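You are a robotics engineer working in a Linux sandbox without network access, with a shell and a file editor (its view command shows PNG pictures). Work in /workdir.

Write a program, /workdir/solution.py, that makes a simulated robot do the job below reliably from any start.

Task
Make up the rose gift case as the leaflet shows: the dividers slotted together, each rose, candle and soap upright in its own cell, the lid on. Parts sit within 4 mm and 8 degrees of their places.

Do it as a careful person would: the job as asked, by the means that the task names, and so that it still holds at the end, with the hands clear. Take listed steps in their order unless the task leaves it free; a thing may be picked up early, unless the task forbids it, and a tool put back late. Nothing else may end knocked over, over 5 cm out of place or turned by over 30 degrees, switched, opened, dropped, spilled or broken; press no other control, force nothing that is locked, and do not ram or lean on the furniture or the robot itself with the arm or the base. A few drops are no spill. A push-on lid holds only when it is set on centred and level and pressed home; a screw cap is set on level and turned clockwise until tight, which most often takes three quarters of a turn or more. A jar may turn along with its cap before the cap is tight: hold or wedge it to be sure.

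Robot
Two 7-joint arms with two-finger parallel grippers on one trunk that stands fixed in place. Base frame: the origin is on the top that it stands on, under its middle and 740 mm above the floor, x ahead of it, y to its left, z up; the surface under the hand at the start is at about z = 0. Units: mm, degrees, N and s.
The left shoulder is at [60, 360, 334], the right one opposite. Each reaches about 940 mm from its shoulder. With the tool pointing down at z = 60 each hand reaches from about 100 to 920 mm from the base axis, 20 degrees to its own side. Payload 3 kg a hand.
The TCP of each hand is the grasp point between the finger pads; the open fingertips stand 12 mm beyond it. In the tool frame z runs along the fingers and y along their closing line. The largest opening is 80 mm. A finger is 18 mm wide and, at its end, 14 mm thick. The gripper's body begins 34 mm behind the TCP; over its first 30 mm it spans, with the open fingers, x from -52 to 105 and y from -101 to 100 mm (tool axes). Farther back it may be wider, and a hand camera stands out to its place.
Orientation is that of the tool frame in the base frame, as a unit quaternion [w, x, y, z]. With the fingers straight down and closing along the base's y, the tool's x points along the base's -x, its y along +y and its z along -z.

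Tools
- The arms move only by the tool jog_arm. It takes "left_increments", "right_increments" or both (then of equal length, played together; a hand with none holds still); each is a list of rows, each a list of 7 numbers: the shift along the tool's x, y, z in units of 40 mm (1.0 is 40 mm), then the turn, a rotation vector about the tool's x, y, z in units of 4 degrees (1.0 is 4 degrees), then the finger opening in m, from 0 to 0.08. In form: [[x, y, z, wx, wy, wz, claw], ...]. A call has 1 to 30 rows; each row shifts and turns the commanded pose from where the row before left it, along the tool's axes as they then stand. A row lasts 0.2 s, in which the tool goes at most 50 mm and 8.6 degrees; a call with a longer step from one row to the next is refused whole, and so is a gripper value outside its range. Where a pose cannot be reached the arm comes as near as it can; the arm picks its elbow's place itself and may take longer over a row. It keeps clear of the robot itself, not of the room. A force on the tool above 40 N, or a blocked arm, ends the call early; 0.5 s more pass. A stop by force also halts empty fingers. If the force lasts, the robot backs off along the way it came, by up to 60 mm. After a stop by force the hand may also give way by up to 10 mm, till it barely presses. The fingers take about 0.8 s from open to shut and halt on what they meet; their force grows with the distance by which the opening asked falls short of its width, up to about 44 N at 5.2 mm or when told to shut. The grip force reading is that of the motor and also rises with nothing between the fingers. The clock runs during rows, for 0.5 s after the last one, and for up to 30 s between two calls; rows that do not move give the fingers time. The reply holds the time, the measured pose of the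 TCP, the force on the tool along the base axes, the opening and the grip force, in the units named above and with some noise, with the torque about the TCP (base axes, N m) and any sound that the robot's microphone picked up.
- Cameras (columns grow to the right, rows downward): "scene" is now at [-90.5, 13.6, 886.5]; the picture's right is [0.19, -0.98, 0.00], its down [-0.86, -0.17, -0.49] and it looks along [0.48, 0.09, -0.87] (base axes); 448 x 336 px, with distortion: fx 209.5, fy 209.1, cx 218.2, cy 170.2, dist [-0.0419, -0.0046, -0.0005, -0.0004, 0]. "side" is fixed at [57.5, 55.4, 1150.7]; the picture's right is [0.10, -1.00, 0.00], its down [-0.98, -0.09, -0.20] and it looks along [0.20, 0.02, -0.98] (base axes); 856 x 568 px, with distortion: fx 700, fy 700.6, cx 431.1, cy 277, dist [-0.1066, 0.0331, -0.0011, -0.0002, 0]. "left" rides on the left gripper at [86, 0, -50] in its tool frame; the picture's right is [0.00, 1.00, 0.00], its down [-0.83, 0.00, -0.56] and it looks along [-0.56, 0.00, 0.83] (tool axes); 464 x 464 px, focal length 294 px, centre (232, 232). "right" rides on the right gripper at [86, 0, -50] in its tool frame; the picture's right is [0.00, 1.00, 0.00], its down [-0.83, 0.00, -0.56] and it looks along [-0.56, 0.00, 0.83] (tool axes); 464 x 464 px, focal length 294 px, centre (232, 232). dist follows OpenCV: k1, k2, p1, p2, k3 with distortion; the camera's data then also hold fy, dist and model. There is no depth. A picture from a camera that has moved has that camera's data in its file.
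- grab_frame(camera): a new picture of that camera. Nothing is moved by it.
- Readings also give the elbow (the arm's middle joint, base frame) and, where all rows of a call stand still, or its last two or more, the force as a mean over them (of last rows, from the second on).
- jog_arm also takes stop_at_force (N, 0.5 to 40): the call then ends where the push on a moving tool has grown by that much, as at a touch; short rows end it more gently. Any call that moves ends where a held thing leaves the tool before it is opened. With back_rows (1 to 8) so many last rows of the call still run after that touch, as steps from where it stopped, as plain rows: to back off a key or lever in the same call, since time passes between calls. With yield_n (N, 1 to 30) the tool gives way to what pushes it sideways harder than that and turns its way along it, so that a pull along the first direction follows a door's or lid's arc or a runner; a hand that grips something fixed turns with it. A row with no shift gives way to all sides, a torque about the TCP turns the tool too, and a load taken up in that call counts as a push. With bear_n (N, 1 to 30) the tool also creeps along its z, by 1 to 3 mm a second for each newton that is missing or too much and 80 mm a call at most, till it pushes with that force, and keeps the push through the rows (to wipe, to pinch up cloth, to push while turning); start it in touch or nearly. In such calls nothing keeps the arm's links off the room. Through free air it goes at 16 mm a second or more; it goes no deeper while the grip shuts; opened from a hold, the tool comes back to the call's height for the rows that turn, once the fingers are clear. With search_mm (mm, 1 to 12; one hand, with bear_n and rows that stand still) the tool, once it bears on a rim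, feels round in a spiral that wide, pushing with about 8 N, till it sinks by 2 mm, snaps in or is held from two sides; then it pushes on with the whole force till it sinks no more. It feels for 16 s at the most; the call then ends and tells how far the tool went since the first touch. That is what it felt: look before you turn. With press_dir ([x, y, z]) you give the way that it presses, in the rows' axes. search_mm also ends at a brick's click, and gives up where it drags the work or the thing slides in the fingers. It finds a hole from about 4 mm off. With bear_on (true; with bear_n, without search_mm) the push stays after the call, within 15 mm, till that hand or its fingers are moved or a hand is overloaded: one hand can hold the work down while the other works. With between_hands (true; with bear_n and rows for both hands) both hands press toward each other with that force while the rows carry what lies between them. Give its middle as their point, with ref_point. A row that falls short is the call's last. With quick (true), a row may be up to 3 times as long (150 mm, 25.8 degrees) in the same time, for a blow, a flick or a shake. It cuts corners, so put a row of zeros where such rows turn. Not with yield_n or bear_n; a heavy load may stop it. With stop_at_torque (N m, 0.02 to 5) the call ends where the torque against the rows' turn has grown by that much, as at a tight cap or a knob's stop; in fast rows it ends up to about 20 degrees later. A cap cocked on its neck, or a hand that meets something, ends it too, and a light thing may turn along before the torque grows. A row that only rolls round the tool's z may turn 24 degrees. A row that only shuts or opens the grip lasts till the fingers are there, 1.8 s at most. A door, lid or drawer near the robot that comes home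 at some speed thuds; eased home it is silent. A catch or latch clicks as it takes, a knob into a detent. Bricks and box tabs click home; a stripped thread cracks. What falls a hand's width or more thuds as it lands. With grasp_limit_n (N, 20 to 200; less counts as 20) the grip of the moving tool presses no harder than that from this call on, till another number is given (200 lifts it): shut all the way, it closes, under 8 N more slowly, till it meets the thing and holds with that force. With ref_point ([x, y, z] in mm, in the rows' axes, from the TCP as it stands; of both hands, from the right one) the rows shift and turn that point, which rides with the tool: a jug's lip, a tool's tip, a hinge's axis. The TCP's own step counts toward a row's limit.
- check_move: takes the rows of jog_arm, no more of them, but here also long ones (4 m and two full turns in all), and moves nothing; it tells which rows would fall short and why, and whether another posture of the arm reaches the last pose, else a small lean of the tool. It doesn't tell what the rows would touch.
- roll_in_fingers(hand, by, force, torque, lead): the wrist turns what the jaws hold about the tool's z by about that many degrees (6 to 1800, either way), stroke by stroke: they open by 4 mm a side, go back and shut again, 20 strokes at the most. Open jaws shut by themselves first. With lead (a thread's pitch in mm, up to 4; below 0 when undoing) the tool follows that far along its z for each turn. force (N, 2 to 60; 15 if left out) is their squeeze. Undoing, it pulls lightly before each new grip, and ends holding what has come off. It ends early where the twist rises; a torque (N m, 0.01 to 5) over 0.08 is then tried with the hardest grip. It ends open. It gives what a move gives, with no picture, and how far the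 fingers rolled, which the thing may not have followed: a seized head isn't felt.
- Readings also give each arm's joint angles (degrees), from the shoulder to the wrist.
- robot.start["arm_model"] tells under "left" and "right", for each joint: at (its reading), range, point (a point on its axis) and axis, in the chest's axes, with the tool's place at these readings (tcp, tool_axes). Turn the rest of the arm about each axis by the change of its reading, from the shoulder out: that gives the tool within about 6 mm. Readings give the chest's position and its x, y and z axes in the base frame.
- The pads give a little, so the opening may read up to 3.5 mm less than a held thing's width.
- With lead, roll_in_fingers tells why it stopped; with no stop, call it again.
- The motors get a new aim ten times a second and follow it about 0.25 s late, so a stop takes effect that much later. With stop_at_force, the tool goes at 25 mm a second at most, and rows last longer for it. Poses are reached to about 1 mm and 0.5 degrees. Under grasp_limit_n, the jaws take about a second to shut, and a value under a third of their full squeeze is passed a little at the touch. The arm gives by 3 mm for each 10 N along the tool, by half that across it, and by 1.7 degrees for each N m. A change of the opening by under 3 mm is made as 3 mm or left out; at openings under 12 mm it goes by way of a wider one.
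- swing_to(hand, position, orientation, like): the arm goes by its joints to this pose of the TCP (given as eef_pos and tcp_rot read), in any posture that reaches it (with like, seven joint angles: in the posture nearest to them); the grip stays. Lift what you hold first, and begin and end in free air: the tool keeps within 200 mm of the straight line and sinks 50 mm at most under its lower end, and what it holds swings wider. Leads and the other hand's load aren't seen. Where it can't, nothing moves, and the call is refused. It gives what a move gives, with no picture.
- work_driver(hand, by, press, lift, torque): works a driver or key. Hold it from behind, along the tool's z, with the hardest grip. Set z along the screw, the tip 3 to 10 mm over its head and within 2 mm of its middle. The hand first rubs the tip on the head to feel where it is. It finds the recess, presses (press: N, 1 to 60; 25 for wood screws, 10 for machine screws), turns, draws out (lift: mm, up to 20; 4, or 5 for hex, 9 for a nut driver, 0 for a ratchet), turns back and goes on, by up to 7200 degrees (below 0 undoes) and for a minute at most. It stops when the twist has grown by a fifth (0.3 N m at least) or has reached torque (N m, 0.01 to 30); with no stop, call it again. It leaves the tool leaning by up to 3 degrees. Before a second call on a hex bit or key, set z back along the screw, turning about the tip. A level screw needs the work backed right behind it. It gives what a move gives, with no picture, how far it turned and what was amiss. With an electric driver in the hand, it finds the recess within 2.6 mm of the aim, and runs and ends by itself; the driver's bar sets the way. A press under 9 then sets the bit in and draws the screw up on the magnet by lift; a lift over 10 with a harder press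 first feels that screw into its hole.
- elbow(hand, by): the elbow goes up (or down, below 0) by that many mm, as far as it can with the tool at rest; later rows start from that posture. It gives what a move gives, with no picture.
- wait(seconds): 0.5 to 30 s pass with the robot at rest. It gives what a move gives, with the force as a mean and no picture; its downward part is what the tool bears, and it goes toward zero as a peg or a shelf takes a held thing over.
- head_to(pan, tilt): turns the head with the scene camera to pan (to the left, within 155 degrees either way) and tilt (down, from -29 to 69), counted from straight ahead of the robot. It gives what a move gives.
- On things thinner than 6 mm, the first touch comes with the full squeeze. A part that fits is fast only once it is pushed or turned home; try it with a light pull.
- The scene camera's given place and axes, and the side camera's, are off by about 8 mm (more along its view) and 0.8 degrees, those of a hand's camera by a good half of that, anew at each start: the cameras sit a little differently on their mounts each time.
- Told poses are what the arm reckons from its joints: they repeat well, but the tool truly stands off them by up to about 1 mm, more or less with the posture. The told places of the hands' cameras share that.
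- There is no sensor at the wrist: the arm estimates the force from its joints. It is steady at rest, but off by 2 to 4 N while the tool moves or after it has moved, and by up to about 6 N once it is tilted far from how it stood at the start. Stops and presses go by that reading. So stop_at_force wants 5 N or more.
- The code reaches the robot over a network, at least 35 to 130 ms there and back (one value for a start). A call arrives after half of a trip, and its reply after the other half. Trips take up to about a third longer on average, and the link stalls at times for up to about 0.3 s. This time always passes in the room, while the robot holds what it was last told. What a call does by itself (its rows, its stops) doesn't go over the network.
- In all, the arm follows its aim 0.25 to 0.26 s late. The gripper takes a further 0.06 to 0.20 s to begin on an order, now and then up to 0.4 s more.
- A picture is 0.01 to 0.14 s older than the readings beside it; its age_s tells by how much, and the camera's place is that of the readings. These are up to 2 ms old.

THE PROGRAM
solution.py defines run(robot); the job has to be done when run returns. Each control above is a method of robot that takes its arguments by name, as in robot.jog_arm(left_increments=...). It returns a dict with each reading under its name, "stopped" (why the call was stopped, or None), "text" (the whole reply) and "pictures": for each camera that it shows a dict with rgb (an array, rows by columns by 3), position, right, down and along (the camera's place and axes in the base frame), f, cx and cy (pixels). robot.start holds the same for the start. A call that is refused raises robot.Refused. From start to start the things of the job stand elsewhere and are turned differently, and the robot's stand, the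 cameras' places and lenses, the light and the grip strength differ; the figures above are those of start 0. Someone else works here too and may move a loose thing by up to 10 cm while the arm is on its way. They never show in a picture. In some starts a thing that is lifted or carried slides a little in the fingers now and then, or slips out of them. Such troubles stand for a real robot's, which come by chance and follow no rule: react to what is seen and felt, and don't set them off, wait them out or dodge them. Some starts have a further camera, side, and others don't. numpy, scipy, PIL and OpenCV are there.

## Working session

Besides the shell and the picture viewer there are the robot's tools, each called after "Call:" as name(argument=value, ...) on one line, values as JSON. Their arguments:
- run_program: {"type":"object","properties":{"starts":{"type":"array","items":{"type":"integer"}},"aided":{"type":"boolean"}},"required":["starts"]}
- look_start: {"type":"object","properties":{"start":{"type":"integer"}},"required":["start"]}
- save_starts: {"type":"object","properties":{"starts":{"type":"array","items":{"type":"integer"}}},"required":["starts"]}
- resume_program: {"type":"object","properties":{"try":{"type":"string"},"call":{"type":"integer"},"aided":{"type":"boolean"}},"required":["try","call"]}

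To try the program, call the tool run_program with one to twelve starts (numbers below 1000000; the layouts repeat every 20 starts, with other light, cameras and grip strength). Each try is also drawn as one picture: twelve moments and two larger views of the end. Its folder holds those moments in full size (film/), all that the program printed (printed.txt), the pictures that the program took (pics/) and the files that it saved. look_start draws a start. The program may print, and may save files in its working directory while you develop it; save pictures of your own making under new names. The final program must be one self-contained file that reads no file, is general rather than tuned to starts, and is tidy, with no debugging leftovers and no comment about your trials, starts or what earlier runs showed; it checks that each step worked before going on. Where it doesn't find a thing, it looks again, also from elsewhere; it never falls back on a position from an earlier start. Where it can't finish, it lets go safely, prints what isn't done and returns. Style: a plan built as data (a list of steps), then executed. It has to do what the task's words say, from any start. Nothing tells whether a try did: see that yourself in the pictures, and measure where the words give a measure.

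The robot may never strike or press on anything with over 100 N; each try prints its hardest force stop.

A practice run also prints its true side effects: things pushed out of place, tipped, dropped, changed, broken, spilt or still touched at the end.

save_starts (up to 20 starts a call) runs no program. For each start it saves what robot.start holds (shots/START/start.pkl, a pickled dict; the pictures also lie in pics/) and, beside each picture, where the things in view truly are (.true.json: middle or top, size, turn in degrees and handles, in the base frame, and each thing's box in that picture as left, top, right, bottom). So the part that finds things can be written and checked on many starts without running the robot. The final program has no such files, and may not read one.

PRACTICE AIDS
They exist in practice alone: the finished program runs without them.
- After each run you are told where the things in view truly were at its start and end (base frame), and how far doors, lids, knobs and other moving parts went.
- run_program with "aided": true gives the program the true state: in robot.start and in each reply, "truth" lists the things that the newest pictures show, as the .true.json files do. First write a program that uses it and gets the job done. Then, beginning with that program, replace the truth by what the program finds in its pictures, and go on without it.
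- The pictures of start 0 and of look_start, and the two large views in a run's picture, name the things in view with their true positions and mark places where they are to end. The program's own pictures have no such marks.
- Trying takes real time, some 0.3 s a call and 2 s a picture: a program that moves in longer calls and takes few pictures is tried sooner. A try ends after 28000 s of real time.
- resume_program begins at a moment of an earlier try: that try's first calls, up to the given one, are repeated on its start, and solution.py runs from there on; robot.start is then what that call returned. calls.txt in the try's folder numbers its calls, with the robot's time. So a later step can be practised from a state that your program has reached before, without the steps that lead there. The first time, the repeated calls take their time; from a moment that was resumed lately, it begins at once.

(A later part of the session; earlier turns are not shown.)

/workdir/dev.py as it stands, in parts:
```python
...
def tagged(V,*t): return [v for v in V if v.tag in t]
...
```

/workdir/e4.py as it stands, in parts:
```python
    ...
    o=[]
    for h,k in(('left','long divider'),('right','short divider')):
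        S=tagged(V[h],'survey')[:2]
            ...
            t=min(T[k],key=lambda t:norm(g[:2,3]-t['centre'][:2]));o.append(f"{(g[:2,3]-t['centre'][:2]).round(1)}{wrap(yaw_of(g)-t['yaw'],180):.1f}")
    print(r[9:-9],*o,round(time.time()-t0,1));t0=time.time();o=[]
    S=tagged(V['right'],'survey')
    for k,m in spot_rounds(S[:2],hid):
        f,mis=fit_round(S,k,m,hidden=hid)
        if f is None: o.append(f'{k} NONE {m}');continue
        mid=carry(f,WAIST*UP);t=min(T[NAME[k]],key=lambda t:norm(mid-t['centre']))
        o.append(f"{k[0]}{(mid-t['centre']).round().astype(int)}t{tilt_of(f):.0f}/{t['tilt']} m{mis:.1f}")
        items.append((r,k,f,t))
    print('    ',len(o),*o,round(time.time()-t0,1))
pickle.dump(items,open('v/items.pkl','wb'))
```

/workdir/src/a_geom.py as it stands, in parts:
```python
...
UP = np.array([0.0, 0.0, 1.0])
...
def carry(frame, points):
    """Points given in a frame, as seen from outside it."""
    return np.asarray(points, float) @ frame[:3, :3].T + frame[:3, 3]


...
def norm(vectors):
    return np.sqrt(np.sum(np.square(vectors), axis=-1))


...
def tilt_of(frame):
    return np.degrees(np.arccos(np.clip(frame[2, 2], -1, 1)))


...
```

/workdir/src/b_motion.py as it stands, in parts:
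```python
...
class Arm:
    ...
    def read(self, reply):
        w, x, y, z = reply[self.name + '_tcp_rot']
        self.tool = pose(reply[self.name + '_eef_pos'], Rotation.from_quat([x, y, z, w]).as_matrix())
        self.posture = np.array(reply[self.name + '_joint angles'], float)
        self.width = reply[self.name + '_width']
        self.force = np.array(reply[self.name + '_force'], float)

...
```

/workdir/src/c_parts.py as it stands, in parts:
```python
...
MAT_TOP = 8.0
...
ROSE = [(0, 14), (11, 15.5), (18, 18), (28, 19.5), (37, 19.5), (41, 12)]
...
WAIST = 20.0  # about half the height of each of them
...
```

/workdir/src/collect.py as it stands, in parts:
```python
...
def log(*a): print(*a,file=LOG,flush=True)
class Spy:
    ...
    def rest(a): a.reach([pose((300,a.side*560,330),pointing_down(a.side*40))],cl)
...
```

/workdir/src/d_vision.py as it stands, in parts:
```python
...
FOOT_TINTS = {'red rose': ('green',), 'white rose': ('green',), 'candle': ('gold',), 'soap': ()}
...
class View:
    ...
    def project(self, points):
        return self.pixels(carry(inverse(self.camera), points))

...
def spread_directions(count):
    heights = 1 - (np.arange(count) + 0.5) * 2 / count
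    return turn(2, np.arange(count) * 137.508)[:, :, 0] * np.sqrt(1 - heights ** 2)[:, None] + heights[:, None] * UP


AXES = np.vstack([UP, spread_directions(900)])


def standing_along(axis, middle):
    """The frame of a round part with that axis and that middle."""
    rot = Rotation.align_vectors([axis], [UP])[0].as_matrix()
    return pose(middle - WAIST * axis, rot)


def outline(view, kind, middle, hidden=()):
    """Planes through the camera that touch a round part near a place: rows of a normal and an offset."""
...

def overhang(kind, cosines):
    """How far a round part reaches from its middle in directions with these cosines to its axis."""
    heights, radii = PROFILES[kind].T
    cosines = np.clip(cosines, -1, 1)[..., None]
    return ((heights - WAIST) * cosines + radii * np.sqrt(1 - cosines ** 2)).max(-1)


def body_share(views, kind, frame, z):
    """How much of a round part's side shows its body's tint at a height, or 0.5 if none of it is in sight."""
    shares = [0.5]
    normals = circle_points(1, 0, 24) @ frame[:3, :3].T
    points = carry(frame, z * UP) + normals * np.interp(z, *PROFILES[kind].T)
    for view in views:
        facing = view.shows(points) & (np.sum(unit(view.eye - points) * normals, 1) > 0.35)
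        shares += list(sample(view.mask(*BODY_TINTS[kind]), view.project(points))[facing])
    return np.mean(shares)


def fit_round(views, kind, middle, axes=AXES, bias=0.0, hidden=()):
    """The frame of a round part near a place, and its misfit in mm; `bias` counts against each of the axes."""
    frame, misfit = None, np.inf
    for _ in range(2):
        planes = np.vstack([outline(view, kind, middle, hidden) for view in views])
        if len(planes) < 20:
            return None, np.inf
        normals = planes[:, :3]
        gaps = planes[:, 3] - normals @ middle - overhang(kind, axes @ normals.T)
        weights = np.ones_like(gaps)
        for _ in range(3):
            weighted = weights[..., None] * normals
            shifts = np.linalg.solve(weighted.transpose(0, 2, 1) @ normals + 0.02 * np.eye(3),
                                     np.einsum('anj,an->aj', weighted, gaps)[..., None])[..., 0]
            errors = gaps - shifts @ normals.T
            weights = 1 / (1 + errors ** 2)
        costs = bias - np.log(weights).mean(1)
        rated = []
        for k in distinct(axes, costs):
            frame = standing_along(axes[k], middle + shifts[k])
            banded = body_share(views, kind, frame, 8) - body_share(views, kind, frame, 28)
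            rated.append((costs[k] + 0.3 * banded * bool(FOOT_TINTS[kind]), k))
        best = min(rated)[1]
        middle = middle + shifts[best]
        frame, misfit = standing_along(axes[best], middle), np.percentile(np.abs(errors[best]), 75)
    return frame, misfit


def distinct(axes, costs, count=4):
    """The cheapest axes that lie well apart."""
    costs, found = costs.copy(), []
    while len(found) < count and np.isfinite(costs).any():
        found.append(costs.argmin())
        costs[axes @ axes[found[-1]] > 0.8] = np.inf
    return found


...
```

View /workdir/v/a.png

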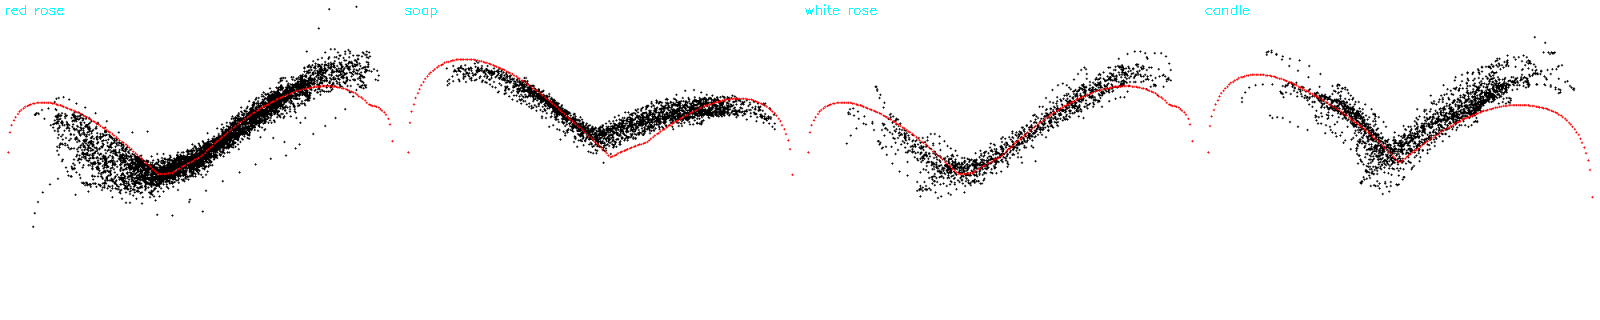

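```bash
cd /workdir && python3 - <<'E'
s=open('src/c_parts.py').read()
a=s.index("ROSE =");b=s.index("WAIST =")
s=s[:a]+'''ROSE = [(0, 13.3), (11, 15.5), (22, 18.5), (30, 19.6), (36, 19.2), (40.5, 17.4), (43, 14)]
PROFILES = {  # heights and radii of the round parts
    'red rose': np.array(ROSE), 'white rose': np.array(ROSE), 'candle': np.array([(0, 18.2), (38.5, 19.3)]),
    'soap': np.array([(0, 18.5), (2, 20.4), (26, 21.3), (33, 19.7), (38, 15.5)])}
'''+s[b:]
open('src/c_parts.py','w').write(s)
s=open('src/d_vision.py').read()
a=s.index("def overhang");b=s.index("def body_share")
s=s[:a]+'''def overhang(kind, cosines, above=0.0):
    """How far a round part, above some height, reaches from its middle at these cosines to its axis."""
    heights, radii = PROFILES[kind].T
    cosines = np.clip(cosines, -1, 1)[..., None]
    return ((np.maximum(heights, above) - WAIST) * cosines + radii * np.sqrt(1 - cosines ** 2)).max(-1)


'''+s[b:]
a=s.index("def fit_round");b=s.index("def distinct")
s=s[:a]+'''def fit_round(views, kind, middle, axes=AXES, bias=STANDING_FIRST, hidden=(), ground=(0.0, MAT_TOP)):
    """The frame of a round part near a place, and its misfit in mm.

    `bias` counts against each of the axes; `ground` is the range of heights on which the part may rest."""
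    frame, misfit = None, np.inf
    for _ in range(2):
        planes = np.vstack([outline(view, kind, middle, hidden) for view in views])
        count = len(planes)
        if count < 20:
            return None, np.inf
        planes = np.vstack([planes] + [(0, 0, -1, -ground[0])] * 6)
        normals, room = planes[:, :3], planes[:, 3] - planes[:, :3] @ middle
        most = overhang(kind, axes @ normals.T)
        least = overhang(kind, axes @ normals.T, above=9.0 * bool(FOOT_TINTS[kind]))  # a foot in shade is missed
        least[:, count:] = most[:, count:]
        most[:, count:] += ground[1] - ground[0]
        likeliest = np.where(np.arange(len(planes)) < count, most - 0.2 * (most - least), np.nan)
        shifts = np.zeros((len(axes), 3))
        for step in range(7):
            spans = room - shifts @ normals.T
            errors = spans - np.clip(spans, least, most)
            errors += 0.35 * np.nan_to_num(spans - errors - likeliest)
            weights = 1 / (1 + errors ** 2 * (step > 0))
            weighted = weights[..., None] * normals
            shifts += np.linalg.solve(weighted.transpose(0, 2, 1) @ normals + 0.02 * np.eye(3),
                                      np.einsum('anj,an->aj', weighted, errors)[..., None])[..., 0]
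        costs = bias - np.log(weights).mean(1)
        rated = []
        for k in distinct(axes, costs):
            frame = standing_along(axes[k], middle + shifts[k])
            banded = body_share(views, kind, frame, 8) - body_share(views, kind, frame, 28)
            rated.append((costs[k] + 0.3 * banded * bool(FOOT_TINTS[kind]), k))
        best = min(rated)[1]
        middle = middle + shifts[best]
        frame, misfit = standing_along(axes[best], middle), np.percentile(np.abs(errors[best]), 75)
    return frame, misfit


'''+s[b:]
s=s.replace("AXES = np.vstack([UP, spread_directions(900)])\n","AXES = np.vstack([UP, spread_directions(900)])\nSTANDING_FIRST = 0.08 * (AXES[:, 2] < 1) + 0.15 * (AXES[:, 2] < -0.2)\n")
open('src/d_vision.py','w').write(s)
s=open('e4.py').read()
a=s.index("    for h,k in");b=s.index("    S=tagged(V['right'],'survey')\n")
s=s[:a]+s[b:]
s=s.replace("""if f is None: o.append(f'{k} NONE {m}');continue""","""if f is None: continue
        m=carry(f,WAIST*UP);N=[v for v in V['right'] if v.tag=='item' and norm(v.eye-m)<260 and abs(v.project(m)-232).max()<150]
        g,mis2=fit_round(S[:2]+N[:1],k,m,hidden=hid)""").replace("""t{tilt_of(f):.0f}/{t['tilt']} m{mis:.1f}""","""t{tilt_of(f):.0f},{tilt_of(g) if g is not None else -1:.0f}/{t['tilt']} m{mis:.1f}""").replace("print('    ',","print(r[9:-9],")
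open('e4.py','w').write(s)
E
python3 e4.py
```

```text
start13 9 r[-1 -1 -2]t0,0/0 m0.9 r[ 0 -1 -1]t0,0/0 m1.3 r[ 1 -2  4]t59,79/78 m0.4 r[-1  2  4]t69,62/78 m0.5 s[ 2 -1  3]t0,0/0 m0.9 s[ 1 -1  2]t29,29/22 m0.6 c[ 0 -1  3]t7,0/0 m1.1 w[ 0  0 -1]t0,6/0 m0.9 c[0 0 2]t0,0/0 m1.1 5.4
start8 9 r[ 1 -1 -3]t0,0/0 m0.9 r[ 1 -1 -2]t0,0/0 m0.8 r[ 1 -1 -3]t0,0/0 m1.7 r[ 0 -3  2]t50,69/61 m0.4 s[ 1  2 -1]t10,0/0 m0.6 s[1 2 1]t10,5/0 m0.6 c[-2  1  5]t14,7/0 m1.3 w[0 3 1]t21,9/0 m0.9 c[ 0 -4  2]t83,76/69 m0.5 4.5
start0 10 r[ 1  1 -3]t0,0/0 m0.7 r[ 0  2 -3]t12,15/0 m1.1 r[ 1  0 -1]t0,0/0 m1.1 r[ 1  0 -2]t0,0/0 m1.3 r[-27   7  -1]t80,87/78 m1.0 s[1 1 3]t6,0/0 m0.6 s[0 1 5]t0,0/0 m0.8 c[1 1 5]t7,5/0 m1.0 c[1 1 4]t0,0/0 m1.2 w[1 3 2]t53,89/78 m1.9 4.9
start10 8 r[ 1  1 -1]t10,10/0 m1.0 r[ 0 -1 -3]t0,0/0 m1.0 r[-1  0 -1]t0,0/0 m1.0 r[ 0  0 -1]t0,0/0 m1.2 s[-1  2  6]t0,0/0 m0.8 s[0 0 4]t6,6/0 m1.1 c[-1  2  0]t23,23/19 m0.7 w[0 1 1]t15,9/0 m1.2 4.2
start11 9 r[-2 -2 -4]t7,0/0 m1.1 r[-1 -2 -1]t0,0/0 m1.0 r[-1 -2 -2]t6,6/0 m1.1 r[-1 -2 -3]t0,0/0 m1.0 s[-1  0  4]t0,0/0 m0.8 s[ 0 -1  2]t23,23/24 m0.5 c[-2 -1  3]t7,0/0 m1.0 c[-1  1  3]t6,0/0 m1.1 w[-1  0 -1]t0,6/0 m1.1 5.7
start14 9 r[0 2 3]t79,79/78 m0.5 r[-1  0 -1]t6,6/0 m1.1 r[ 0 -1  0]t0,0/0 m0.8 r[-1  0 -1]t0,0/0 m1.3 s[0 0 4]t0,0/0 m0.8 s[-1  0  6]t0,0/0 m0.6 c[-1  0  3]t7,0/0 m1.0 c[0 1 2]t0,0/0 m1.1 w[-1  0 -1]t6,0/0 m0.7 5.8
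start15 9 r[ 1 -1 -1]t0,0/0 m0.7 r[ 1 -1 -3]t5,0/0 m0.7 r[ 1 -1 -2]t0,0/0 m1.5 r[ 1  0 -3]t0,0/0 m1.2 s[1 0 2]t3,0/0 m0.8 s[ 1 -1  3]t0,0/0 m0.8 c[0 0 1]t0,0/0 m1.4 c[1 0 3]t0,0/0 m1.2 w[ 1  0 -1]t0,0/0 m0.7 4.1
start18 9 r[-1  0 -1]t0,0/0 m1.0 r[-1  3  4]t58,78/78 m0.7 r[-1 -1  5]t53,85/78 m0.6 r[-1  0 -1]t0,8/0 m1.3 s[-2  1  5]t0,0/0 m0.9 s[-1  0  4]t0,0/0 m1.0 c[-1 -1  5]t7,5/0 m1.0 c[-1  0  5]t0,0/0 m1.6 w[-1  2  1]t15,9/0 m1.0 4.7
start2 9 r[2 2 4]t90,85/78 m0.6 r[ 0 -1 -1]t0,0/0 m0.9 r[ 0 -2 -3]t0,0/0 m0.7 r[ 1 -1 -2]t0,0/0 m0.7 s[ 1 -1  4]t0,0/0 m0.7 s[ 0 -1  4]t0,0/0 m0.7 c[0 0 2]t0,0/0 m0.7 w[ 1 -1 -1]t0,0/0 m0.9 c[ 0 -1  4]t22,17/16 m0.8 5.7
start4 9 r[ 1 -1 -2]t0,0/0 m1.2 r[ 1 -2 -1]t0,12/0 m1.0 r[ 2 -2 -3]t0,0/0 m1.5 r[ 1 -2 -2]t6,6/0 m1.8 s[1 0 5]t0,0/0 m0.8 s[1 0 4]t18,18/17 m0.4 c[1 2 5]t10,16/0 m1.4 w[ 1  0 -1]t0,0/0 m0.8 c[-1  1  3]t19,22/19 m1.4 4.8
start5 9 r[ 1  0 -2]t0,0/0 m0.5 r[-1  4  8]t85,85/78 m0.5 r[ 1 -1 -1]t0,0/0 m0.6 r[ 1  0 -3]t0,0/0 m0.9 s[1 0 3]t6,0/0 m0.7 s[1 0 1]t0,0/0 m0.8 c[-1  0  1]t7,7/0 m0.6 c[0 0 0]t0,0/0 m0.5 w[1 1 0]t6,0/0 m0.6 4.3
start9 10 r[-1  0 -2]t0,0/0 m0.9 r[ 0  0 -3]t0,0/0 m0.7 r[ 1 -2 -5]t10,0/0 m1.0 r[ 0  0 -1]t0,0/0 m0.8 r[-2  2  1]t72,72/78 m0.3 s[0 1 2]t10,10/16 m0.4 s[-1  1  4]t0,0/0 m0.5 c[-1  1  1]t0,0/0 m1.0 w[-1  2  5]t84,84/78 m0.9 c[0 1 3]t17,17/17 m0.7 4.5
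```

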